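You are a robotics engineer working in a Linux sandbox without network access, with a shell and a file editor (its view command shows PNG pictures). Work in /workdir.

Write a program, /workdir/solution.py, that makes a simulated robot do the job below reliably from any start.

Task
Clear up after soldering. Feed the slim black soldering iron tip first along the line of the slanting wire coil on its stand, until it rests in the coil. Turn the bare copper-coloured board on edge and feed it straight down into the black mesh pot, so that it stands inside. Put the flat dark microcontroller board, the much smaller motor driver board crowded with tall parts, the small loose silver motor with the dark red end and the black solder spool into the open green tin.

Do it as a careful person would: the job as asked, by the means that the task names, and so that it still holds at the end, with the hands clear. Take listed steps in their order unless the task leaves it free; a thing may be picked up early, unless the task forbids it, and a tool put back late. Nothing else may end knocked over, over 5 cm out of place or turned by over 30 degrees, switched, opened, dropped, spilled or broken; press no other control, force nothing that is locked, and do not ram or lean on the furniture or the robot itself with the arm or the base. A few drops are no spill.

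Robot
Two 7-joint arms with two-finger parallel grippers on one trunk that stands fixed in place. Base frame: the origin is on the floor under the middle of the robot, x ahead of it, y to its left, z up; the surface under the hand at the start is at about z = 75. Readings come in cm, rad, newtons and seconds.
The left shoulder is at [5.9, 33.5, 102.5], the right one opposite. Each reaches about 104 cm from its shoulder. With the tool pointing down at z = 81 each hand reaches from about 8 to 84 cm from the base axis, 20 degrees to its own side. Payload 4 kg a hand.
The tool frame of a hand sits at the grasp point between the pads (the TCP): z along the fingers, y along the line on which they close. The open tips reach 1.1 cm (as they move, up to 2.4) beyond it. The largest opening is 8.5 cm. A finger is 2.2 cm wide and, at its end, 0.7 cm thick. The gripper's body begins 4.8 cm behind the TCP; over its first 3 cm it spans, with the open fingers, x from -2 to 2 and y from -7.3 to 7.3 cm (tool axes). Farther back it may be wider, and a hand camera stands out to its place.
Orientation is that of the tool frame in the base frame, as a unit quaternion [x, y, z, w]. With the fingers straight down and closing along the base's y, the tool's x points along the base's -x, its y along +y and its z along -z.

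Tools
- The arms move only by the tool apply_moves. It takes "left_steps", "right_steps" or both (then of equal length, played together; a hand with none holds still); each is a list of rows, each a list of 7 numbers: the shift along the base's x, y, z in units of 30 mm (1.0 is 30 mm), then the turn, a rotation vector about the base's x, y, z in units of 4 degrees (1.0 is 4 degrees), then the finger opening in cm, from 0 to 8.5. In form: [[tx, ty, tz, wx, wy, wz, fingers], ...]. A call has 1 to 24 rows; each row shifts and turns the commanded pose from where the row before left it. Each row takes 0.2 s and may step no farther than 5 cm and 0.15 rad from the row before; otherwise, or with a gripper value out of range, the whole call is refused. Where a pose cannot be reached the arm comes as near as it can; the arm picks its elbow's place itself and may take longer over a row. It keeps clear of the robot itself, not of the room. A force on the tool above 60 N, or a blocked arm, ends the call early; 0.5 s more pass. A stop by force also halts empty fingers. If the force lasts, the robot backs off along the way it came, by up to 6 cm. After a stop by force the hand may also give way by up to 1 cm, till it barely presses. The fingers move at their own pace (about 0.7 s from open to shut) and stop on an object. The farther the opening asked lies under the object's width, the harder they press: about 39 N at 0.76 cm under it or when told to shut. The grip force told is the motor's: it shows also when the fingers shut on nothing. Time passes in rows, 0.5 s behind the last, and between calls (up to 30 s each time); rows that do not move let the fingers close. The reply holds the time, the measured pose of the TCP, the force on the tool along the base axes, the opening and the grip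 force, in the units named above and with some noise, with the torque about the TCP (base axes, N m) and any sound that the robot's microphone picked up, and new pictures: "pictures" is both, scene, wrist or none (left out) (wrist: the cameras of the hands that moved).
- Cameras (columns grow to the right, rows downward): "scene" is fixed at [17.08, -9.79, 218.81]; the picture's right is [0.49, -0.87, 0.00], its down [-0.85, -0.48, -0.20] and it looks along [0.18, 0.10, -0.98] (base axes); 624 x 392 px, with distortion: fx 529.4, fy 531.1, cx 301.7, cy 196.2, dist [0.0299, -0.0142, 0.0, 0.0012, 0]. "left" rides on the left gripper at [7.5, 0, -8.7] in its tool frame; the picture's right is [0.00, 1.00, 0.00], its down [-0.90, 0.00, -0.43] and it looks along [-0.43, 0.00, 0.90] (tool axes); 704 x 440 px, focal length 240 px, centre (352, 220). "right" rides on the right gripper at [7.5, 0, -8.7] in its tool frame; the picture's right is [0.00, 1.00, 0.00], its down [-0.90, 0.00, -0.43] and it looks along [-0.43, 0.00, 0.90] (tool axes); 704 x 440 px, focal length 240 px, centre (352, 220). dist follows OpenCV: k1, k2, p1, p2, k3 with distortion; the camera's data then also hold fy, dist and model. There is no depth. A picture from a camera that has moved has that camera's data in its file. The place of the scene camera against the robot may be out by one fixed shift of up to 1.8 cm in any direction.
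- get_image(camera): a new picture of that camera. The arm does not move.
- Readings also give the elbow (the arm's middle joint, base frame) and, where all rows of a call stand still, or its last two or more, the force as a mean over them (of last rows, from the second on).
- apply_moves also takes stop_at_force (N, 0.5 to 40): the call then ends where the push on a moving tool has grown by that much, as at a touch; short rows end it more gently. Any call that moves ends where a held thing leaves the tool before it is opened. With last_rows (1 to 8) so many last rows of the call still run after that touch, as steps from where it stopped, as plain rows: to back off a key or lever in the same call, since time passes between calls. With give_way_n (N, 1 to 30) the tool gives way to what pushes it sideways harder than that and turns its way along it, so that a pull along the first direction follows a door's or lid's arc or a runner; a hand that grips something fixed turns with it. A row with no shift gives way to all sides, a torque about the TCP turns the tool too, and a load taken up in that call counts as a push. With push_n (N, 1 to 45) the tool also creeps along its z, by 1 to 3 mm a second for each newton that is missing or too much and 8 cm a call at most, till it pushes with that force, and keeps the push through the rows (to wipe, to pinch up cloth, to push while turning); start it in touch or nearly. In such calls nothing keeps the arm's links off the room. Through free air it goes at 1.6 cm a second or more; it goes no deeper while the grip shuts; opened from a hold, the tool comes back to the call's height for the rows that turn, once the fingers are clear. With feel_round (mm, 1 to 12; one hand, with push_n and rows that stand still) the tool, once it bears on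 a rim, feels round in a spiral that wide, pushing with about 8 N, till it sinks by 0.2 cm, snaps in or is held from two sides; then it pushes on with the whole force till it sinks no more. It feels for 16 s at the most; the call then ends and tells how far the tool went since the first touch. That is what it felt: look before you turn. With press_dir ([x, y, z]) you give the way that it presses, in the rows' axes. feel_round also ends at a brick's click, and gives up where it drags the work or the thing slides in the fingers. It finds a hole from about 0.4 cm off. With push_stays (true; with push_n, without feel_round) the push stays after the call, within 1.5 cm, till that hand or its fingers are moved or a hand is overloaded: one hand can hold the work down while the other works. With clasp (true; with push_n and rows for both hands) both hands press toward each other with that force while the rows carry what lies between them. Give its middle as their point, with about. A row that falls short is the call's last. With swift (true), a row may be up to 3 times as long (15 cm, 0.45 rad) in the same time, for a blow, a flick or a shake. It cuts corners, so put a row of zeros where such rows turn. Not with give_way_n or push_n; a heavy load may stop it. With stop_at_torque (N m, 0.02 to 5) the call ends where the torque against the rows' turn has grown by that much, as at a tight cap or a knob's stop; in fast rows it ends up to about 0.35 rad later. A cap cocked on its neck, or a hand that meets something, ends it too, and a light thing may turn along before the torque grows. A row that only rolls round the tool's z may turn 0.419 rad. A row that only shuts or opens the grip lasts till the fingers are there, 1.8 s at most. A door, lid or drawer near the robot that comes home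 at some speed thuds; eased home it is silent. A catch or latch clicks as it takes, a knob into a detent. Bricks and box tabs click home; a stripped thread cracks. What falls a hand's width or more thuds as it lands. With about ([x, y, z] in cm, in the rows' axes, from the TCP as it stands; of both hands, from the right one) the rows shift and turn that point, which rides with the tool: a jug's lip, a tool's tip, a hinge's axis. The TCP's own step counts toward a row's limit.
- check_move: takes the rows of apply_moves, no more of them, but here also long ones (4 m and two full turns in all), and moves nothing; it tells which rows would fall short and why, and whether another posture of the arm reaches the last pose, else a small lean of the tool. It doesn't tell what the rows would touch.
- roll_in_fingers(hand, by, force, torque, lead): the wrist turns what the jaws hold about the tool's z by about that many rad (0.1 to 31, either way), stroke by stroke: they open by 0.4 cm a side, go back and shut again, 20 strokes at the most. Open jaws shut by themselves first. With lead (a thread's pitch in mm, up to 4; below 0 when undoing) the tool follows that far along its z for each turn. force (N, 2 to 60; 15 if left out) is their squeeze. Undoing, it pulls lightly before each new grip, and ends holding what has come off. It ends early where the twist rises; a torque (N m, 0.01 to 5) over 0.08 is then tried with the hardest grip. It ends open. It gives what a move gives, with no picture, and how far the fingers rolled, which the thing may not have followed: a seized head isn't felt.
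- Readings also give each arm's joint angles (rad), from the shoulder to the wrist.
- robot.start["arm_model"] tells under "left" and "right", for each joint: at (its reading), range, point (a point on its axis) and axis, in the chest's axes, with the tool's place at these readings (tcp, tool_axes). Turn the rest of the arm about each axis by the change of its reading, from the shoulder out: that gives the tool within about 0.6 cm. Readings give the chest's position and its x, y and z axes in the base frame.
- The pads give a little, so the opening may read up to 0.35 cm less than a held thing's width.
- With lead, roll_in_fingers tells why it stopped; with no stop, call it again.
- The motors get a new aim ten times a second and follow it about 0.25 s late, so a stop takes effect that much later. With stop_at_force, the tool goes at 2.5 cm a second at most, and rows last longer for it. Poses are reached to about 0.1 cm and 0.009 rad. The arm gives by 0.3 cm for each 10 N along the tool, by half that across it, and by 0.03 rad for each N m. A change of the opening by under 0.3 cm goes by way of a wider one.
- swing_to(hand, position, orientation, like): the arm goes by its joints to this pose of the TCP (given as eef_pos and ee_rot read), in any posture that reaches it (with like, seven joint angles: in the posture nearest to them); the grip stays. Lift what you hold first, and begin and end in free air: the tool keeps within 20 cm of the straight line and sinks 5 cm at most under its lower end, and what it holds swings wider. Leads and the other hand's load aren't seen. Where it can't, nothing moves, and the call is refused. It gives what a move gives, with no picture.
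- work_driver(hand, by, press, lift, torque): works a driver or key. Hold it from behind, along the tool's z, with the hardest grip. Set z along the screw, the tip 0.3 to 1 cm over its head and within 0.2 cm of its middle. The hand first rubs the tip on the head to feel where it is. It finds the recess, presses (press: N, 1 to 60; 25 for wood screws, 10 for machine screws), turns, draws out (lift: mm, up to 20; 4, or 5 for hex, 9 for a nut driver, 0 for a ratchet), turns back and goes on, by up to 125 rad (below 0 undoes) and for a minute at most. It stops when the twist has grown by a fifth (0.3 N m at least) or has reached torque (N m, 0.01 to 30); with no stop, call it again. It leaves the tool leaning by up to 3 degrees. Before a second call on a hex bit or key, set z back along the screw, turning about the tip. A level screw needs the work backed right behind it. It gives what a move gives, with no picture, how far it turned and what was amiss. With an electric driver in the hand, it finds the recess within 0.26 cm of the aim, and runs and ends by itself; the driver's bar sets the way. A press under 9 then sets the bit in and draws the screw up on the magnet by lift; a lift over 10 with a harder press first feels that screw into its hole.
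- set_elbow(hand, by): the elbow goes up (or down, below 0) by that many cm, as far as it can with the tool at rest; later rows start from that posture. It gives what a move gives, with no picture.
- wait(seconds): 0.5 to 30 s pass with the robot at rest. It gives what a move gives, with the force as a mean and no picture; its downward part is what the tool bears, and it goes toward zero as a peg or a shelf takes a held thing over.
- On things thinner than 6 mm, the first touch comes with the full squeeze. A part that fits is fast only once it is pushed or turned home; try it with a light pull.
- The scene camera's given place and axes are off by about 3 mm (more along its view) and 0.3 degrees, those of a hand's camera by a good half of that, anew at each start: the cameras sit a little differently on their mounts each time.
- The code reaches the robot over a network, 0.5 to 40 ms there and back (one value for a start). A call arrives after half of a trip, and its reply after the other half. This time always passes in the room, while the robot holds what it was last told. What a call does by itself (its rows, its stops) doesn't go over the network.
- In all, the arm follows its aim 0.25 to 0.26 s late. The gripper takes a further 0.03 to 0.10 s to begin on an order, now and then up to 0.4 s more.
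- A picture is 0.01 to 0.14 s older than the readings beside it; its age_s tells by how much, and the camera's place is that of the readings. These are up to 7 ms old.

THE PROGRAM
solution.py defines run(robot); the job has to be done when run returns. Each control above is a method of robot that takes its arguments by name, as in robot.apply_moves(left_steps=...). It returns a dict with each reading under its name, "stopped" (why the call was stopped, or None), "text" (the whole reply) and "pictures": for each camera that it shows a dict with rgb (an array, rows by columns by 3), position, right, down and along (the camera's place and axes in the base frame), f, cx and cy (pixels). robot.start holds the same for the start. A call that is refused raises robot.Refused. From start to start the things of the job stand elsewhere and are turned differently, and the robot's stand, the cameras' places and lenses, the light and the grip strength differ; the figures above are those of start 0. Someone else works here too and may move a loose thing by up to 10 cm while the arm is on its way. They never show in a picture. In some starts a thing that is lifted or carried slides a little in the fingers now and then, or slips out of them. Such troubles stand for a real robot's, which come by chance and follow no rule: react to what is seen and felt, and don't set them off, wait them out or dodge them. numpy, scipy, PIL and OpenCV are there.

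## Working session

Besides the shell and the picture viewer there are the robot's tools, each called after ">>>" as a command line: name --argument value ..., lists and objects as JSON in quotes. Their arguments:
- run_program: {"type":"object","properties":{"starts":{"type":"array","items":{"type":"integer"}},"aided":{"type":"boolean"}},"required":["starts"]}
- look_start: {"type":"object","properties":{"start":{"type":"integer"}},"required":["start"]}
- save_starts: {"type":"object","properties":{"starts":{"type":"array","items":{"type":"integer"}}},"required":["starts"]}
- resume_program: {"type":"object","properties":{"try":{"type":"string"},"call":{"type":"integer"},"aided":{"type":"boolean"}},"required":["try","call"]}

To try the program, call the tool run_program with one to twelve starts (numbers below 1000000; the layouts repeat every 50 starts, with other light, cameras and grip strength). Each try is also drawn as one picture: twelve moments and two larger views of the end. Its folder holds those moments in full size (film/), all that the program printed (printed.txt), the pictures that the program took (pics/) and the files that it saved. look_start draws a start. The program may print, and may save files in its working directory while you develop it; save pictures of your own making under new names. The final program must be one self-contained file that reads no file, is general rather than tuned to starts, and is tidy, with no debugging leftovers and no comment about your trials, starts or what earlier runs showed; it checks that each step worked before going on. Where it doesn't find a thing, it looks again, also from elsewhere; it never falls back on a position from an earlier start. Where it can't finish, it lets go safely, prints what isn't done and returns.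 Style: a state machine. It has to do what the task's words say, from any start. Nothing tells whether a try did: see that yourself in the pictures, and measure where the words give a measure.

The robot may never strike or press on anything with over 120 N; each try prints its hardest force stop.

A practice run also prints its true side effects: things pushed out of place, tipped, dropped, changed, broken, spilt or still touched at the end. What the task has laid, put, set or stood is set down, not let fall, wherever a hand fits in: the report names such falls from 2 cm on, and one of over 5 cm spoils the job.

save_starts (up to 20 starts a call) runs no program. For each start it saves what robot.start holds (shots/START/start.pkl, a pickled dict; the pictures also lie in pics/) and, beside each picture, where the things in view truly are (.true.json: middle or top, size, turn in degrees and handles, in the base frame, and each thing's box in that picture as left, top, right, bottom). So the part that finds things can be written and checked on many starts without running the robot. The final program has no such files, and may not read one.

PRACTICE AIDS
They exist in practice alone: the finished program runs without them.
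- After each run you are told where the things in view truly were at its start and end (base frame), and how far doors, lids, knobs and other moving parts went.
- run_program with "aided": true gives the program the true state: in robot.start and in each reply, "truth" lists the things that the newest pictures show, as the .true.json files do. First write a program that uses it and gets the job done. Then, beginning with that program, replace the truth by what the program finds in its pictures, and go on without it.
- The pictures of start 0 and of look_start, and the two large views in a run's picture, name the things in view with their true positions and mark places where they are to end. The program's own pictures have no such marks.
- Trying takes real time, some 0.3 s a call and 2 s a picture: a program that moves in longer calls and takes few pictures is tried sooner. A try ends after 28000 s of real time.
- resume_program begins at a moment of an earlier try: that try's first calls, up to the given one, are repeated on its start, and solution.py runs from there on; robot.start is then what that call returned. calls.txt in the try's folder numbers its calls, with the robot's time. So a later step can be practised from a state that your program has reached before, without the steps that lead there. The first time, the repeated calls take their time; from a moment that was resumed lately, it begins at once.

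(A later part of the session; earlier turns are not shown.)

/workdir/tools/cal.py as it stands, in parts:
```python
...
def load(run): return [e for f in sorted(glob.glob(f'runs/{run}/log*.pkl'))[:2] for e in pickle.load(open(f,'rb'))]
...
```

```bash
cd /workdir; cat src/c_vision.py; cat src/z_dev.py
```

```text
# ---------------------------------------------------------------- pictures

LAST_ROW = 336                                  # below this row a picture shows little but the gripper


class View:
    """A hand camera's picture, in log colours relative to the bench, with the camera's pose."""

    def __init__(self, picture, mount, bench_colour, opening, load=None):
        u, _, v = np.linalg.svd(np.column_stack([picture[k] for k in ('right', 'down', 'along')]))
        self.nominal = Pose(np.array(picture['position'], float), u @ v)
        self.tool = self.nominal @ CAMERA.inverse()
        self.K = np.array([[picture['f'], 0, picture['cx'] - 0.5], [0, picture['f'], picture['cy'] - 0.5], [0, 0, 1]])
        self.rgb = picture['rgb'][:LAST_ROW + 2].copy()
        self.correct(mount, bench_colour)
        self.past_fingers = np.zeros(self.rgb.shape[:2], np.uint8)
        self.past_fingers[2:LAST_ROW, 2:-2] = 1
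        for box, side in itertools.product(gripper_boxes(opening)[:6], (1, -1)):
            self.hide(self.past_fingers, self.tool.apply(corners(box) * (1, side, 1)), 5)
        self.free = self.past_fingers.copy()    # pixels that neither the hand nor its load hides
        if load:
            self.hide(self.free, (self.tool @ load.pose).apply(corners(bounds(load.model))), 10)

    def correct(self, mount, bench_colour):
        self.pose = self.nominal @ mount
        self.logs = np.log((np.arange(256)[:, None, None] / bench_colour + 0.15) / 1.15).astype(np.float32)

    @property
    def image(self):
        return cv2.LUT(self.rgb, self.logs)

    def hide(self, mask, points, margin):
        hull = cv2.convexHull(np.clip(self.project(points), -3000, 3000).astype(np.int32))
        cv2.fillConvexPoly(mask, hull, 0)
        cv2.polylines(mask, [hull], True, 0, 2 * margin)

    def project(self, points):
        q = self.pose.local(points) @ self.K.T
        return q[..., :2] / np.maximum(q[..., 2:], 1e-3)

    def rays(self, pixels, pose=None):
        return np.column_stack([pixels, np.ones(len(pixels))]) @ np.linalg.inv(self.K).T @ (pose or self.pose).R.T

    def hit(self, pixels, z, pose=None):
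        """Where the rays through these pixels meet a level plane."""
        pose = pose or self.pose
        rays = self.rays(pixels, pose)
        return pose.p + rays * ((z - pose.p[2]) / rays[:, 2:])

    def homography(self, z):
        """Maps (x, y, 1) on a level plane to pixels."""
        return self.K @ self.pose.R.T @ np.column_stack([[1, 0, 0], [0, 1, 0], z * UP - self.pose.p])

    def footprint(self, z):
        """Bounds of what the camera sees steeply enough of a level plane."""
        rays = self.rays(np.mgrid[0:705:16, 0:LAST_ROW + 1:12].reshape(2, -1).T)
        rays = rays[rays[:, 2] < -0.55 * np.linalg.norm(rays, axis=1)]
        spots = self.pose.p[:2] + rays[:, :2] * (z - self.pose.p[2]) / rays[:, 2:]
        return (*(spots.min(axis=0) - 2), *(spots.max(axis=0) + 2)) if len(spots) else (0, 0, 0, 0)

    def flatten(self, z, grid):
        """The picture laid on a level plane, and how far each cell of it is to be trusted."""
        to_pixels = self.homography(z) @ grid.matrix
        flags = cv2.WARP_INVERSE_MAP | cv2.INTER_LINEAR
        image = cv2.warpPerspective(self.image, to_pixels, grid.shape[::-1], flags=flags, borderMode=cv2.BORDER_REPLICATE)
        free = cv2.warpPerspective(self.free, to_pixels, grid.shape[::-1], flags=flags)
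        dx, dy, dz = grid.xs[None, :] - self.pose.p[0], grid.ys[:, None] - self.pose.p[1], z - self.pose.p[2]
        ahead = dx * self.pose.R[0, 2] + dy * self.pose.R[1, 2] + dz * self.pose.R[2, 2] > 0
        steep = -dz / np.sqrt(dx ** 2 + dy ** 2 + dz ** 2)
        return image, (free * ahead * ramp(steep, 0.62, 0.95)).astype(np.float32)


class Grid:
    """Cells on a level plane; columns run along x, rows along y."""

    def __init__(self, x0, y0, x1, y1, per_cm):
        self.origin, self.per_cm = np.array([x0, y0], float), per_cm
        self.xs = x0 + np.arange(round((x1 - x0) * per_cm)) / per_cm
        self.ys = y0 + np.arange(round((y1 - y0) * per_cm)) / per_cm
        self.shape = len(self.ys), len(self.xs)
        self.matrix = np.array([[1 / per_cm, 0, x0], [0, 1 / per_cm, y0], [0, 0, 1]])

    def crop(self, bounds):
        """The part of the grid within these bounds, and its cells."""
        (i0, i1), (j0, j1) = np.searchsorted(self.xs, bounds[::2]), np.searchsorted(self.ys, bounds[1::2])
        corners = self.origin + np.array([[i0, j0], [i1, j1]]) / self.per_cm
        return Grid(*corners.ravel(), self.per_cm), np.s_[j0:j1, i0:i1]

    def sample(self, image, points):
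        cells = ((np.asarray(points)[:, :2] - self.origin) * self.per_cm).T[::-1]
        return ndimage.map_coordinates(image, cells, order=1, mode='nearest')


def bench_colour(views):
    """The usual colour of the bench in pictures that look down on it."""
    pixels = np.mgrid[8:700:8, 8:230:8].reshape(2, -1).T
    samples = []
    for view in views:
        x, y = view.hit(pixels, BENCH).T[:2]
        u, v = pixels[(x > 48) & (x < 72) & (abs(y) < 45)].T
        samples.append(view.rgb[v, u])
    return np.maximum(np.median(np.vstack(samples), axis=0), 5)


CUES = ('edge', 'edge45', 'busy', 'green', 'copper', 'blue', 'red', 'brass', 'white', 'dark', 'coloured')


def cue_maps(image, trust, per_cm):
    """How much each cell of a flattened picture looks like each of the things' materials."""
    def top_hat(x, width):
        side = int(width * per_cm) | 1
        return cv2.morphologyEx(x, cv2.MORPH_TOPHAT, np.ones((side, side), np.uint8))

    light = cv2.transform(image, np.full((1, 3), 1 / 3))
    soft = cv2.GaussianBlur(image, (0, 0), 0.06 * per_cm)
    a, b = soft[..., 0] - soft[..., 1], soft[..., 2] - soft[..., 1]
    smooth = cv2.GaussianBlur(light, (0, 0), 0.05 * per_cm + 0.2)
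    gx, gy = (cv2.Scharr(smooth, cv2.CV_32F, *d) for d in ((1, 0), (0, 1)))
    energy = gx * gx + gy * gy
    quiet = max(np.median(energy[trust > 0][::3]), 1e-6)
    edge = energy + 8 * quiet
    chroma = cv2.magnitude(a, b)
    return {
        'edge': (gx * gx - gy * gy) / edge,
        'edge45': 2 * gx * gy / edge,
        'busy': ramp(np.sqrt(energy) * per_cm / 32, 0.4, 1.6),
        'green': ramp(-a, 0.06, 0.14) * ramp(-b, 0.12, 0.25),
        'copper': ramp(a, 0.08, 0.18) * ramp(-b, 0.2, 0.32) * ramp(light, 0.45, 0.8),
        'blue': ramp(b - a, 0.06, 0.18) * ramp(b, -0.1, -0.02),
        'red': ramp(a, 0.08, 0.3) * ramp(a + b, 0.0, 0.15),
        'brass': ramp(top_hat(a - b, 2.4), 0.12, 0.45) * ramp(a - b, 0.1, 0.35),
        'white': ramp(top_hat(light, 3.4), 0.3, 0.8) * ramp(light, 0.2, 0.6) * ramp(chroma, 0.3, 0.18),
        'dark': ramp(light, 0.75, 0.3),
        'coloured': ramp(chroma, 0.15, 0.3)}


@dataclass(frozen=True)
class Match:
    model: Model
    pose: Pose
    score: float
    seen: float = 1.0                           # the share of the thing that was in view

    @property
    def odds(self):
        return self.score / self.model.sure

    @property
    def sure(self):
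        return self.odds >= 1

    def turn_from(self, other):
        return wrap(self.pose.yaw - other.pose.yaw, self.model.period) if self.model.period else 0.0

    def offset(self, other):
        """How far the thing's ends have moved since another match."""
        if self.model is not other.model:
            return np.inf
        return self.pose.gap(other.pose)[0] + abs(np.radians(self.turn_from(other))) * max(self.model.size) / 2


def combine(marks, values):
    """Weighted geometric mean over the expected marks, lowered by those that should be absent."""
    norm = sum(m.weight for m in marks if not m.absent)
    logs = [m.weight * np.log(np.clip(1 - v if m.absent else v + 0.02, 0.02, 1)) for m, v in zip(marks, values)]
    return np.exp(sum(logs) / norm)


def climb(score, start, step):
    """The nearest peak of a function of a few variables."""
    simplex = np.vstack([start, start + step * np.eye(len(start))])
    best = minimize(lambda v: -score(v), start, method='Nelder-Mead',
                    options=dict(initial_simplex=simplex, xatol=0.004, fatol=1e-4))
    return best.x, -best.fun


class Evidence:
    """Cues from several views, fused on level planes, and the search for things in them."""

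    def __init__(self, views, area, per_cm):
        self.views, self.grid, self.planes = views, Grid(*area, per_cm), {}

    def plane(self, z):
        """The cue maps at one height; the last few are kept."""
        z = round(z, 2)
        self.planes[z] = self.planes.pop(z, None) or self.fuse(z)
        if len(self.planes) > 6:
            del self.planes[next(iter(self.planes))]
        return self.planes[z]

    def fuse(self, z):
        total = np.full(self.grid.shape, 0.03, np.float32)
        sums = {cue: np.zeros_like(total) for cue in CUES}
        for view in self.views:
            part, cells = self.grid.crop(view.footprint(z))
            if min(part.shape) < 8:
                continue
            image, trust = view.flatten(z, part)
            if not trust.any():
                continue
            total[cells] += trust
            for cue, value in cue_maps(image, trust, self.grid.per_cm).items():
                sums[cue][cells] += value * trust
        return {cue: value / total for cue, value in sums.items()} | {'seen': 1 - 0.03 / total}

    @staticmethod
    def terms(mark, yaw):
        """A mark turned by yaw: its points and, for each cue map, the points' weights."""
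        c, s = heading(yaw)[:2]
        points = mark.points @ [[c, s], [-s, c]]
        share = np.full(len(points), 1 / len(points))
        if mark.normals is None:
            return points, {mark.cue: share}
        double = 2 * (mark.normals + np.radians(yaw))
        return points, {'edge': share * np.cos(double), 'edge45': share * np.sin(double)}

    def values(self, model, x, y, yaw, floor):
        """For each mark: its cue's mean where it is in view, and how much of it is."""
        values, shares = [], []
        for mark in model.marks:
            points, weights = self.terms(mark, yaw)
            plane, points = self.plane(floor + mark.z), points + (x, y)
            shares.append(self.grid.sample(plane['seen'], points).mean())
            values.append(sum(self.grid.sample(plane[c], points) @ w for c, w in weights.items()) / max(shares[-1], 0.2))
        return values, shares

    def polish(self, model, x, y, yaw, floor, thorough=False, stiffness=0.01):
        """The best match near this pose; a thorough search also tries the poses round it and the thing turned about."""
        lever = np.radians(model.radius)
        start = np.array([x, y, yaw * lever])

        def score(v):
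            values = self.values(model, v[0], v[1], v[2] / lever, floor)[0]
            return combine(model.marks, values) * (1 - stiffness * np.sum((v - start)[:2] ** 2))

        starts = [start]
        for about in np.arange(0, model.period, 180) if thorough else ():
            nearby = start + (0, 0, about * lever) + 0.35 * (np.array(list(np.ndindex(3, 3, 3))) - 1)
            starts += sorted(nearby, key=score)[-2:]
        (x, y, turned), top = max((climb(score, v, 0.15) for v in starts), key=lambda peak: peak[1])
        seen = np.mean(self.values(model, x, y, turned / lever, floor)[1])
        return Match(model, standing(x, y, turned / lever, floor), float(top), float(seen))

    def search(self, model, floor=BENCH, count=1, allowed=None):
        """The best matches of a model, the best first."""
        skip = max(1, round(self.grid.per_cm / 4))
        per_cm = self.grid.per_cm / skip
        xs, ys = np.meshgrid(self.grid.xs[::skip], self.grid.ys[::skip])
        pad = int(model.radius * per_cm) + 2
        coarse = {(cue, mark.z): np.pad(cv2.GaussianBlur(image, (0, 0), 0.4 * skip)[::skip, ::skip], pad)
                  for mark in model.marks for cue, image in self.plane(floor + mark.z).items() if cue.startswith(mark.cue)}
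        steps = max(1, int(np.radians(model.period) * model.radius / 0.6))
        best = best_yaw = 0
        for yaw in np.arange(steps) * model.period / steps:
            values = []
            for mark in model.marks:
                points, weights = self.terms(mark, yaw)
                chosen = np.unique(np.linspace(0, len(points) - 1, 31 if steps > 1 else 97).astype(int))
                cells = np.round(points[chosen] * per_cm).astype(int) + pad
                value = np.zeros(xs.shape, np.float32)
                for cue, weight in weights.items():
                    for (i, j), w in zip(cells, weight[chosen] * len(points) / len(chosen)):
                        cv2.scaleAdd(coarse[cue, mark.z][j:j + xs.shape[0], i:i + xs.shape[1]], w, value, value)
                values.append(value)
            score = combine(model.marks, values)
            best_yaw, best = np.where(score > best, yaw, best_yaw), np.maximum(score, best)
        if allowed is not None:
            best = best * allowed(xs, ys)
        matches = []
        for _ in range(count + 1):
            peak = np.unravel_index(best.argmax(), best.shape)
            if best[peak] > 0:
                matches.append(self.polish(model, xs[peak], ys[peak], best_yaw[peak], floor))
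            best = best * (np.hypot(xs - xs[peak], ys - ys[peak]) > max(2.5, 0.7 * model.radius))
        return sorted(matches, key=lambda m: -m.score * min(1, m.seen / 0.8))[:count]


def refined(match, views, per_cm, **options):
    """A match fitted anew to these views."""
    (x, y, z), half = match.pose.p, match.model.radius + 3
    evidence = Evidence(views, (x - half, y - half, x + half, y + half), per_cm)
    return evidence.polish(match.model, x, y, match.pose.yaw, z, **options)


class Sight:
    """Cues in one picture, for a thing that doesn't lie level."""

    def __init__(self, view, point):
        self.view = view
        per_cm = view.K[0, 0] / view.pose.local(point)[2]
        self.cues = cue_maps(view.image, view.past_fingers, per_cm) | {'seen': np.float32(view.past_fingers)}

    def values(self, marks, pose):
        values = []
        for mark in marks:
            points = np.column_stack([mark.points, np.full(len(mark.points), mark.z)])
            pixels = self.view.project(pose.apply(points))

            def at(cue):
                return ndimage.map_coordinates(self.cues[cue], pixels.T[::-1], order=1)

            value = at(mark.cue)
            if mark.normals is not None:
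                along = np.column_stack([-np.sin(mark.normals), np.cos(mark.normals), 0 * mark.normals])
                du, dv = (self.view.project(pose.apply(points + 0.05 * along)) - pixels).T
                double = 2 * np.arctan2(du, -dv)
                value = value * np.cos(double) + at('edge45') * np.sin(double)
            seen = at('seen')
            values.append(value @ seen / max(seen.sum(), 0.2 * len(seen)))
        return values

    def score(self, marks, pose):
        return float(combine(marks, self.values(marks, pose)))

    def facing(self, pose):
        """The pose of the iron or its coil, rolled about its line until the marks face the camera."""
        middle = pose.apply(SHOULDER * UP)
        y = unit(np.cross(self.view.pose.p - middle, pose.R[:, 0]))
        R = np.column_stack([pose.R[:, 0], y, np.cross(pose.R[:, 0], y)])
        return Pose(middle - R @ (SHOULDER * UP), R)

    def shift(self, marks, pose):
        """The level shift from this pose at which the marks show best, and how well they do."""
        def score(v):
            return self.score(marks, pose.shifted([*v, 0])) * ramp(np.hypot(*v), 1.8, 1.2)

        best, top = climb(score, np.array(max(itertools.product(np.linspace(-0.8, 0.8, 9), repeat=2), key=score)), 0.1)
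        return np.array([*best, 0]), top


def stereo_points(views, top=104.0):
    """Points on whatever rises from the bench, where neighbouring views agree on its height."""
    shrink = np.array([[0.5, 0, -0.25], [0, 0.5, -0.25], [0, 0, 1]])
    small = [cv2.resize(v.image.mean(axis=2)[:236], None, fx=0.5, fy=0.5, interpolation=cv2.INTER_AREA) for v in views]
    size = small[0].shape[::-1]

    def local(x):
        return cv2.blur(x, (5, 5))

    points = []
    for view, image in zip(views, small):
        near = np.argsort([np.linalg.norm(v.pose.p - view.pose.p) for v in views])[1:6]
        eye = view.pose.p[2]
        heights = eye - 1 / np.linspace(1 / (eye - BENCH + 3), 1 / (eye - top), 150)
        mean = local(image)
        spread = np.sqrt(np.maximum(local(image * image) - mean * mean, 0))
        volume = np.empty((len(heights), *image.shape), np.float32)
        for layer, z in zip(volume, heights):
            likeness = []
            for k in near:
                to_other = shrink @ views[k].homography(z) @ np.linalg.inv(shrink @ view.homography(z))
                other = cv2.warpPerspective(small[k], to_other, size, flags=cv2.WARP_INVERSE_MAP | cv2.INTER_LINEAR, borderValue=9)
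                other_mean = local(other)
                power = spread * spread + local(other * other) - other_mean * other_mean
                match = 2 * (local(image * other) - mean * other_mean) / (power + 0.002)
                likeness.append(match - np.minimum(abs(mean - other_mean) * 1.5, 2))
            first = second = np.full(image.shape, -1, np.float32)
            for x in likeness:
                first, second = np.maximum(first, x), np.maximum(second, np.minimum(first, x))
            layer[:] = (first + second) / 2
        level, best = volume.argmax(axis=0), volume.max(axis=0)
        rival = functools.reduce(np.maximum, (np.where(abs(k - level) > 4, layer, -1) for k, layer in enumerate(volume)))
        rows, cols = np.nonzero((spread > 0.05) & (best > 0.7) & (best - rival > 0.12) & (heights[level] > BENCH + 1.7))
        points.append(view.hit(np.column_stack([cols, rows]) * 2 + 0.5, heights[level[rows, cols]][:, None]))
    trees = [cKDTree(p) for p in points]
    cloud = np.vstack(points)
    witnesses = sum(np.isfinite(tree.query(cloud, distance_upper_bound=0.7)[0]) for tree in trees)
    return np.unique(np.round(cloud[witnesses >= 2] / 0.7), axis=0) * 0.7


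def calibrate(views, centre):
    """How a camera sits on its mount, from the bench's grain seen by it from several sides."""
    per_cm, half, slack = 14, 20, 11
    grid = Grid(centre[0] - 22, centre[1] - 22, centre[0] + 22, centre[1] + 22, per_cm)
    flats = []
    for view in views:
        image, trust = view.flatten(BENCH, grid)
        light = image.mean(axis=2)
        inside = cv2.erode((trust > 0.3).astype(np.uint8), np.ones((2 * (half + slack) + 1,) * 2, np.uint8), borderValue=0)
        flats.append((cv2.GaussianBlur(light, (0, 0), 1.4) - cv2.GaussianBlur(light, (0, 0), 7), inside))
    pairs = []
    for i, j in itertools.combinations(range(len(views)), 2):
        found = []
        for row, col in np.argwhere((flats[i][1] & flats[j][1])[::half, ::half]) * half:
            wide = half + slack
            piece = flats[i][0][row - half:row + half + 1, col - half:col + half + 1]
            fit = cv2.matchTemplate(flats[j][0][row - wide:row + wide + 1, col - wide:col + wide + 1], piece, cv2.TM_CCOEFF_NORMED)
            _, top, _, (u, v) = cv2.minMaxLoc(fit)
            if piece.std() < 0.06 and top > 0.7 and 0 < min(u, v) and max(u, v) < 2 * slack:
                du, dv = ((a - b) / (2 * (a + b - 2 * top)) for a, b in (fit[v, [u - 1, u + 1]], fit[[v - 1, v + 1], u]))
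                here = np.array([grid.xs[col], grid.ys[row], BENCH])
                there = here + np.array([u + du - slack, v + dv - slack, 0]) / per_cm
                found.append((views[i].project(here), views[j].project(there)))
        if found:
            pairs.append((views[i], views[j], np.array(found)))

    def mount(d):
        return Pose(d[:3], Rotation.from_rotvec(d[3:]).as_matrix())

    def misfit(d):
        parts = [d[:3] / 0.17, d[3:] / 0.003]
        for a, b, pixels in pairs:
            gaps = (a.hit(pixels[:, 0], BENCH, a.nominal @ mount(d)) - b.hit(pixels[:, 1], BENCH, b.nominal @ mount(d)))[:, :2] / 0.03
            parts.append((gaps / (1 + gaps ** 2) ** 0.25).ravel() * np.sqrt(6 / (len(pixels) + 5)))
        return np.concatenate(parts)

    fit = least_squares(misfit, np.zeros(6), x_scale=[1, 1, 1, 0.02, 0.02, 0.02])
    return mount(fit.x), sum(len(px) for _, _, px in pairs)



# ---- development tracing
import pickle, time, traceback, functools
TR={'tin':'battery tin','board':'copper perfboard','pot':'pen pot','stand':'iron stand','iron':'cordless soldering iron','controller':'microcontroller board','driver':'motor driver board','motor':'small brushed motor','spool':'solder spool'}
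RESUME=None; LIMIT=650
def pm(m): return m and (MODELS.index(m.model),m.pose.p,m.pose.R)
def snapshot(j):
    return dict(things={k:pm(m) for k,m in j.world.things.items()},clutter=j.world.clutter,spots=j.world.free_spots,front=j.world.front,done=set(j.done),litter=j.world.litter,fallen=set(j.world.fallen),roll=j.roll,lost=pm(j.lost),step=j.step,subject=j.subject,hand=j.hand.side,
      hands={h.side:dict(mount=(h.mount.p,h.mount.R),colour=h.bench_colour,aim=h.aim,load=h.load and (*pm(h.load),h.load.width)) for h in j.hands})
def restore(j,s):
    j.world.things={k:Match(MODELS[v[0]],Pose(v[1],v[2]),1.0) for k,v in s['things'].items()}; j.world.clutter=s['clutter'].astype(float); j.world.free_spots=s['spots']; j.world.front=s.get('front',s['things']['stand'][1][0]-21.2 if 'stand' in s['things'] else 28)
    j.world.litter=s.get('litter',j.world.litter); j.world.fallen=s.get('fallen',set()); j.roll=s.get('roll',0); l=s.get('lost'); j.lost=l and Match(MODELS[l[0]],Pose(l[1],l[2]),0); j.done=s['done']; j.step=s['step']; j.subject=s['subject']; j.hand=getattr(j,s['hand'])
    for h in j.hands:
        d=s['hands'][h.side]; h.mount=Pose(*d['mount']); h.bench_colour=d['colour']; h.aim=d['aim']; l=d['load']; h.load=l and Load(MODELS[l[0]],Pose(l[1],l[2]),l[3])
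class Spy:
    def __init__(s,robot):
        s.r=robot; s.start=robot.start; s.Refused=robot.Refused; s.log=[]; s.snaps={}; s.held={}; s.q={}; s.qs=[]; s.n=RESUME[0] if RESUME else 0; s.files=0; s.truth={}; s.last=robot.start; s.state=''; s.job=None; s.note(robot.start); s.t0=time.process_time()
    def note(s,rep):
        for x in rep.get('truth') or []:
            k=x['name']+('_top' if 'top' in x else ''); o=s.truth.get(k)
            if o and k in TR.values() and 'centre' in x and np.linalg.norm(np.subtract(o['centre'],x['centre']))>0.25 and x['centre'][2]<82 and not any(h.load and TR[h.load.model.name]==k for h in s.job.hands): print('   TRUTH',k,o['centre'],'->',x['centre'],x['yaw'],x.get('tilt'))
            s.truth[k]=x
        if 'clock' in rep: s.last=rep
        if s.n>LIMIT+(RESUME[0] if RESUME else 0): raise RuntimeError('call limit')
        for h in ('left','right'):
            q=rep.get(h+'_joint angles')
            if q is not None: s.qs.append((s.n,h,q,rep[h+'_eef_pos'],rep[h+'_ee_rot']))
            if q is not None and (q[5]<-0.3)!=s.q.get(h+'w',False): s.q[h+'w']=q[5]<-0.3; print(f'   [{s.n}] WRIST',h,np.round(q,1))
            if q is not None and abs(q[0])>1.7 and abs(abs(q[0])-s.q.get(h,0))>0.35: s.q[h]=abs(q[0]); print(f'   [{s.n}] Q',h,np.round(q,1),rep[h+'_eef_pos'])
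        for h in s.job.hands if s.job and 'left_eef_pos' in rep else ():
            t=h.load and [x for x in rep.get('truth') or [] if x['name']==TR[h.load.model.name] and 'centre' in x]
            if not h.load: s.held.pop(h.side,None)
            if t:
                tool=Pose(np.array(rep[h.side+'_eef_pos']),Rotation.from_quat(rep[h.side+'_ee_rot']).as_matrix()); P=tool@h.load.pose; t=t[0]
                d=(t['centre']-P.apply([0,0,h.load.model.size[2]/2]))@tool.R
                a=t.get('tilt',0)-np.degrees(np.arccos(min(1,abs(P.R[2,0 if h.load.model.name=='iron' else 2])))); a=a if t.get('tilt',0)<=90 else 0
                o=s.held.get(h.side)
                if o is None or np.linalg.norm(o[0]-d)>0.22 or abs(o[1]-a)>3: print(f'   [{s.n}] HELD {h.load.model.name} off',d.round(2),round(a,1),'w',rep[h.side+'_grip_width'],'z',round(P.p[2],1)); s.held[h.side]=d,a
        return rep
    def apply_moves(s,**k):
        s.n+=1; rep=s.note(s.r.apply_moves(**k)); h='left' if 'left_steps' in k else 'right'
        if rep['stopped']: print(f"   [{s.n}] {rep['clock']} {h} {rep['stopped'][:60]} p{rep[h+'_eef_pos']} F{rep[h+'_contact_force']} w{rep[h+'_grip_width']}")
        for w in ('thud','click','crack','sound','heard'):
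            if w in rep['text']: i=rep['text'].index(w); print('   SOUND',rep['text'][max(0,i-30):i+60].replace('\n',' ')); break
        return rep
    def swing_to(s,**k):
        s.n+=1; rep=s.note(s.r.swing_to(**k)); print(f'   [{s.n}] SWING',rep['text'][:100],rep[k['hand']+'_joint angles']); return rep
    def check_move(s,**k):
        s.n+=1; rep=s.r.check_move(**k)
        if 'short' in rep['text']: print(f'   [{s.n}] check',rep['text'][:170])
        return rep
    def get_image(s,camera):
        s.n+=1; rep=s.note(s.r.get_image(camera=camera)); pic=dict(rep['pictures'][camera]); pic['png']=cv2.imencode('.png',pic.pop('rgb'))[1]
        h=s.job.left if camera=='left' else s.job.right
        s.log.append(dict(tag=s.state,n=s.n,cam=camera,pic=pic,truth=dict(s.truth),width=h.width,tool=(h.pose.p,h.pose.R),mount=(h.mount.p,h.mount.R),colour=h.bench_colour,subject=s.job.subject,
            load=h.load and (MODELS.index(h.load.model),h.load.pose.p,h.load.pose.R,h.load.width),things={k:(MODELS.index(m.model),m.pose.p,m.pose.R) for k,m in s.job.world.things.items()}))
        if len(s.log)>=25: s.flush()
        return rep
    def flush(s):
        pickle.dump(s.log,open(f'log{s.files:02d}.pkl','wb')); s.files+=1; s.log=[]
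def trace(spy):
    def state(n):
        f=getattr(Job,n)
        def g(self):
            spy.snaps[spy.n]=(n,snapshot(self)); spy.state=n; print(f'[{spy.n}] {n} {self.step}/{self.subject} t={spy.last["clock"]} cpu={time.process_time()-spy.t0:.0f}'); return f(self)
        setattr(Job,n,g)
    for n in 'survey move_aside take_iron aim_iron feed_iron leave_iron take_board hand_over feed_board check_board take_part place_part check_part recover find_lost review finish'.split(): state(n)
    def show(m):
        if m is None: return 'None'
        t=spy.truth.get(TR[m.model.name]); e=''
        if t and spy.start.get('truth'): e=f" err {(m.pose.p[:2]-t['centre'][:2]).round(2)} {wrap(m.pose.yaw-t['yaw']-90*(m.model.name=='iron'),m.model.period or 1):.1f}"
        return f'{m.model.name}#{MODELS.index(m.model)} {m.score:.2f} seen {m.seen:.2f} {m.pose.p.round(2)} {m.pose.yaw:.0f}{e}'
    def after(cls,n,say):
        f=getattr(cls,n)
        def g(*a,**k):
            r=f(*a,**k); say(r,*a); return r
        setattr(cls,n,g)
    after(World,'spot',lambda r,w,name,views,around,radius: print(f'   [{spy.n}] spot r{radius} v{len(views)}',show(r)))
    def mapped(r,w,*a):
        for m in w.things.values(): print('   survey',show(m))
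        pickle.dump((w.clutter,w.free_spots),open('clutter.pkl','wb')); print('   clutter',len(w.clutter),'spots',len(w.free_spots))
    after(World,'map_clutter',mapped)
    after(Job,'calibrate',lambda r,j,h,p: print('   mount',h.side,h.mount.p.round(2),np.degrees(Rotation.from_matrix(h.mount.R).as_rotvec()).round(2)))
    after(Sight,'shift',lambda r,s,m,p: print(f'   [{spy.n}] shift',{3:'coil',4:'handle'}[len(m)],r[0][:2].round(2),round(r[1],2)))
    after(Job,'board_lean',lambda r,j: print(f'   [{spy.n}] lean',r))
    after(World,'covered',lambda r,*a: print(f'   [{spy.n}] covered',r))
    after(Job,'in_place',lambda r,j,n,v: print(f'   [{spy.n}] in_place',n,r))
    after(Hand,'fingers',lambda r,h,o: print(f"   [{spy.n}] fingers {h.side} {o:.2f} w{h.width} g{spy.last[h.side+'_grip_force']} F{spy.last[h.side+'_contact_force']} p{h.pose.p} z{h.pose.R[:,2].round(2)} az{h.azimuth(h.pose):.0f}"))
import builtins
def run(robot):
    global print
    print=functools.partial(builtins.print,file=open('log.txt','w'),flush=True)
    spy=Spy(robot); trace(spy); job=spy.job=Job(spy)
    try:
        if RESUME:
            restore(job,pickle.loads(RESUME[2])); job.run(getattr(job,RESUME[1]))
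        else: job.run()
    except Exception: builtins.print(traceback.format_exc()[-600:]); print(traceback.format_exc())
    spy.flush(); pickle.dump(spy.snaps,open("snaps.pkl","wb")); pickle.dump(spy.qs,open("qs.pkl","wb"))
    for k in TR.values():
        t=spy.truth.get(k)
        if t and k in (TR['iron'],TR['board']): print('END',k,t['centre'],t['yaw'],t.get('tilt'))
    builtins.print('setbacks',{k:v for k,v in job.setbacks.items() if v},'done',len(job.done),'cpu',round(time.process_time()))
```

```bash
cd /workdir; cat tools/show.sh; cat tools/setb.sh; cat tools/pp.py; cat tools/snap.py; ls runs/045_start211; grep -n "take_part\|place_part\|recover\|find_lost" runs/045_start211/log.txt | cut -c1-150 | head -40
```

```text
#!/bin/bash
# condensed log: drops repeated check lines
awk '/check (left|right) hand would/{c++; if(c<=1) print substr($0,1,150); next} {if(c>1) print "      (+" c-1 " checks)"; c=0; print substr($0,1,170)}' $(ls runs/$1/log.txt 2>/dev/null || echo runs/$1/printed.txt) | sed -e 's/stopped in row [0-9]* ([a-z]* hand): the force on the tool changed */STOP /'
#!/bin/bash
# setbacks and oddities of a batch
for d in runs/$1_*; do echo "== $d"; grep -B${2:-4} -A1 -E "^(controller|spool|driver|motor|iron|board|survey):" $d/log.txt | grep -v "check " | cut -c1-140 | sed -e 's/stopped in row [0-9]* ([a-z]* hand): the force on the tool change[d ]*/STOP /'; grep -E "WRIST|lean|covered" $d/log.txt | cut -c1-60 | tr '\n' ';' | tr -s ' '; echo; done
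# python3 -m tools.pp RUN:n RUN:n ... : pictures of the log, by call number
import sys,glob,pickle,cv2,numpy as np
from tools.mont import mont,save
def entry(run,n):
    for f in sorted(glob.glob(f'/workdir/runs/{run}/log*.pkl')):
        L=pickle.load(open(f,'rb'))
        if L and L[-1]['n']>=n:
            s=[x for x in L if x['n']>=n][0]; s['pic']['rgb']=cv2.imdecode(s['pic']['png'],1); return s
if __name__=='__main__':
    ims=[]
    for a in sys.argv[1:]:
        r,ns=a.split(':')
        for n in ns.split(','):
            s=entry(r,int(n)); im=(np.clip(s['pic']['rgb']/255.,0,1)**0.6*255).astype(np.uint8)[:,:,::-1].copy(); cv2.putText(im,f"{r} {s['n']} {s['tag']}",(4,14),0,0.5,(0,255,255)); ims.append(im)
    while len(ims)%2: ims.append(ims[0]*0)
    cv2.imwrite('/workdir/v/pp.png',np.vstack([np.hstack(ims[i:i+2]) for i in range(0,len(ims),2)]))
from tools.eye import *
import solution as S
from tools.plan import Fake,put,desc
def snap(run,call):
    sn=pickle.load(open(f'runs/{run}/snaps.pkl','rb')); k=max(c for c in sn if c<=call); j=S.Job(Fake()); S.restore(j,sn[k][1]); return j
def topview(j,extra=None):
    im=np.full((900,700,3),30,np.uint8); px=lambda p:(int(350-p[1]*5),int(900-(p[0]-20)*5*2)) 
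    px=lambda p:(int(350-p[1]*5.4),int(500-(p[0]-20)*5.4))
    im=im[:500]
    c=j.world.clutter
    for p in c[np.argsort(c[:,2])]: cv2.circle(im,px(p),1,[int(v) for v in cv2.applyColorMap(np.uint8([[np.clip((p[2]-75)*10,0,255)]]),cv2.COLORMAP_JET)[0,0]],-1)
    for m in j.world.things.values():
        for p in m.pose.apply(S.SURFACES[m.model]): cv2.circle(im,px(p),0,(255,255,255),-1)
    for p in j.world.free_spots: cv2.circle(im,px(p),0,(0,160,0),-1)
    return im
if __name__=='__main__':
    ims=[topview(snap(*[a.split(':')[0],int(a.split(':')[1])])) for a in sys.argv[1:]]
    cv2.imwrite('v/top.png',mont(ims,2))
def snapq(run,call):
    j=snap(run,call)
    for n,h,q,p,r in pickle.load(open(f'runs/{run}/qs.pkl','rb')):
        if n<=call: j.left.readings.update({h+'_joint angles':q,h+'_eef_pos':p,h+'_ee_rot':r})
    for h in j.hands: h.readings[h.side+'_grip_width']=h.load.width if h.load else h.aim
    return j
calls.txt
clutter.pkl
film
film.png
log.txt
log00.pkl
log01.pkl
log02.pkl
log03.pkl
log04.pkl
log05.pkl
log06.pkl
log07.pkl
log08.pkl
pics
printed.txt
qs.pkl
snaps.pkl
solution.py
69:[222] take_part controller/controller t=341.5 cpu=78
74:[236] place_part controller/controller t=360.9 cpu=80
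81:[248] take_part driver/driver t=380.5 cpu=84
86:[266] place_part driver/driver t=407.1 cpu=87
90:[269] recover driver/driver t=419.9 cpu=93
91:[270] find_lost driver/driver t=421.7 cpu=93
107:[376] recover driver/driver t=534.2 cpu=107
111:[463] recover driver/driver t=622.6 cpu=116
115:[545] recover driver/driver t=697.7 cpu=126
118:[622] recover driver/driver t=773.9 cpu=134
```

```bash
cd /workdir; sed -n 66,125p runs/045_start211/log.txt | cut -c1-190; python3 - <<'E'
import pickle,glob
for f in sorted(glob.glob('runs/045_start211/log*.pkl')):
    print([ (x['n'],x['tag'][:6]) for x in pickle.load(open(f,'rb')) if 230<x['n']<320])
E
```

```text
[213] check_board board/board t=332.7 cpu=77
   [222] spot r2.5 v3 pot#2 0.56 seen 0.99 [ 69.94 -41.79  75.  ] 2 err [-0.16 -0.09] -0.2
   [222] lean 16.062893877178805
[222] take_part controller/controller t=341.5 cpu=78
   [227] spot r2.5 v1 controller#5 0.74 seen 0.97 [50.26  3.39 75.  ] 62 err [ 0.06 -0.01] 0.1
   [230] spot r2.5 v1 controller#5 0.72 seen 0.96 [50.33  3.45 75.  ] 61 err [0.13 0.05] -0.5
   [235] fingers left 4.30 w5.59 g29.3 F[-0.3, 0.0, 2.8] p[50.1   3.61 77.19] z[-0.01 -0.01 -1.  ] az-29
   [236] HELD controller off [-0.02  0.04 -0.08] 0.7 w 5.59 z 78.8
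[236] place_part controller/controller t=360.9 cpu=80
   [240] in_place tin True
   [243] 375.4 left stopped in row 9 (left hand): the force on the tool changed  p[55.5, 25.01, 77.6] F[0.0, -0.5, 0.1] w5.59
   [244] fingers left 6.19 w6.24 g0.0 F[0.7, 0.7, 1.2] p[55.5  25.01 77.61] z[-0.01  0.   -1.  ] az-77
[245] check_part controller/controller t=379.3 cpu=82
   [248] spot r2.5 v1 tin#0 0.92 seen 0.96 [54.84 28.48 75.  ] 103 err [-0.16  0.08] 0.3
   [248] spot r3.5 v1 controller#5 0.58 seen 0.97 [55.49 24.7  75.4 ] 14 err [ 0.09 -0.1 ] 0.6
[248] take_part driver/driver t=380.5 cpu=84
   [253] spot r2.5 v1 driver#6 0.70 seen 0.97 [ 62.35 -16.09  75.  ] -60 err [-0.15  0.01] 1.1
   [256] spot r2.5 v1 driver#6 0.78 seen 0.97 [ 62.35 -16.1   75.  ] -61 err [-0.15  0.  ] -0.4
   [265] fingers right 3.00 w4.27 g29.7 F[-0.6, -0.1, -1.0] p[ 61.52 -16.47  77.66] z[ 0.49  0.27 -0.83] az28
   [266] HELD driver off [0.14 0.04 0.06] 0.0 w 4.27 z 79.0
[266] place_part driver/driver t=407.1 cpu=87
   [268] HELD driver off [-8.29  0.24  2.4 ] 83.7 w 0.0 z 82.4
   [268] 418.8 right stopped in row 24 (right hand): the held thing left the tool p[59.06, 27.86, 85.02] F[-1.1, -0.3, -0.8] w0.0
driver: the driver left the fingers
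[269] recover driver/driver t=419.9 cpu=93
[270] find_lost driver/driver t=421.7 cpu=93
   [285] spot r3 v2 driver#11 0.17 seen 0.99 [46.58 34.25 75.  ] 3 err [-8.02  7.75] -0.2
   [297] Q left [-1.8 -0.7 -1.8  1.2 -0.7  1.4 -0.1] [50.86, 0.53, 105.79]
   [303] Q left [-2.2 -0.4 -1.7  1.6 -0.5  1.2  0.5] [50.48, 32.57, 105.88]
   [305] Q left [-2.6 -0.4 -1.8  1.6 -0.6  1.3  0.8] [51.08, 43.43, 105.71]
   [307] Q left [-2.9 -0.5 -1.9  1.5 -0.7  1.3  1. ] [50.87, 53.33, 105.66]
   [311] Q left [-2.6 -0.5 -1.9  1.4 -0.7  1.2  0.7] [60.22, 38.11, 108.16]
   [315] Q left [-2.1 -0.6 -1.8  1.4 -0.7  1.2  0.2] [59.98, 15.97, 108.12]
   [321] SWING clock: 475.8
left_eef_pos: [46.97, 4.79, 113.9]
left_ee_rot: [1.0, -0.001, 0.001, 0.002]
left_contac [0.539, 0.463, -0.115, 0.963, 0.051, 1.716, -0.634]
   [362] spot r3 v2 driver#6 0.41 seen 0.99 [ 90.87 -37.68  75.  ] 10 err [ 36.27 -64.18] 168.2
   [370] spot r3 v2 driver#6 0.25 seen 0.98 [85.86 67.7  75.  ] 154 err [31.26 41.2 ] -47.7
   [376] spot r3 v2 driver#6 0.41 seen 0.98 [92.69 48.09 75.  ] 28 err [38.09 21.59] -174.3
driver: no clear way for the left hand
[376] recover driver/driver t=534.2 cpu=107
   [453] spot r3 v2 driver#6 0.25 seen 0.98 [85.87 67.64 75.  ] 157 err [31.27 41.14] -44.6
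   [461] spot r3 v2 driver#6 0.40 seen 0.99 [ 91.23 -37.55  75.  ] 7 err [ 36.63 -64.05] 165.4
driver: no clear way for the left hand
[463] recover driver/driver t=622.6 cpu=116
   [537] spot r3 v2 driver#6 0.40 seen 0.99 [ 90.94 -37.67  75.  ] 12 err [ 36.34 -64.17] 170.2
   [545] spot r3 v2 driver#6 0.27 seen 0.98 [85.87 67.65 75.  ] 157 err [31.27 41.15] -45.3
driver: no clear way for the left hand
[545] recover driver/driver t=697.7 cpu=126
   [620] spot r3 v2 driver#6 0.42 seen 0.98 [ 90.57 -37.82  75.  ] 8 err [ 35.97 -64.32] 166.4
driver: no clear way for the left hand
[622] recover driver/driver t=773.9 cpu=134
Traceback (most recent call last):
  File "solution.py", line 2336, in run
    else: job.run()
          ~~~~~~~^^
  File "solution.py", line 1558, in run
    state = state()
  File "solution.py", line 1982, in choose
[]
[]
[(240, 'place_'), (248, 'check_'), (253, 'take_p'), (256, 'take_p'), (273, 'find_l'), (275, 'find_l'), (277, 'find_l'), (282, 'find_l'), (285, 'find_l'), (288, 'find_l'), (290, 'find_l'), (292, 'find_l'), (294, 'find_l'), (296, 'find_l'), (298, 'find_l'), (300, 'find_l'), (302, 'find_l')]
[(304, 'find_l'), (306, 'find_l'), (308, 'find_l'), (310, 'find_l'), (312, 'find_l'), (314, 'find_l'), (316, 'find_l'), (318, 'find_l')]
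[]
[]
[]
[]
[]
```

```bash
cd /workdir; python3 -m tools.pp 045_start211:248,273,275,277,282,285 2>&1 | cut -c1-150 | head; tail -12 runs/045_start211/printed.txt | cut -c1-250
```

```text
n look
    picture = self.robot.get_image(camera=self.side)['pictures'][self.side]
              ~~~~~~~~~~~~~~~~~~~~^^^^^^^^^^^^^^^^^^
  File "solution.py", line 2292, in get_image
    s.n+=1; rep=s.note(s.r.get_image(camera=camera)); pic=dict(rep['pictures'][camera]); pic['png']=cv2.imencode('.png',pic.pop('rgb'))[1]
                ~~~~~~^^^^^^^^^^^^^^^^^^^^^^^^^^^^^^
  File "solution.py", line 2263, in note
    if s.n>LIMIT+(RESUME[0] if RESUME else 0): raise RuntimeError('call limit')
                                               ^^^^^^^^^^^^^^^^^^^^^^^^^^^^^^^^
RuntimeError: call limit

setbacks {'driver': 5} done 3 cpu 135
```

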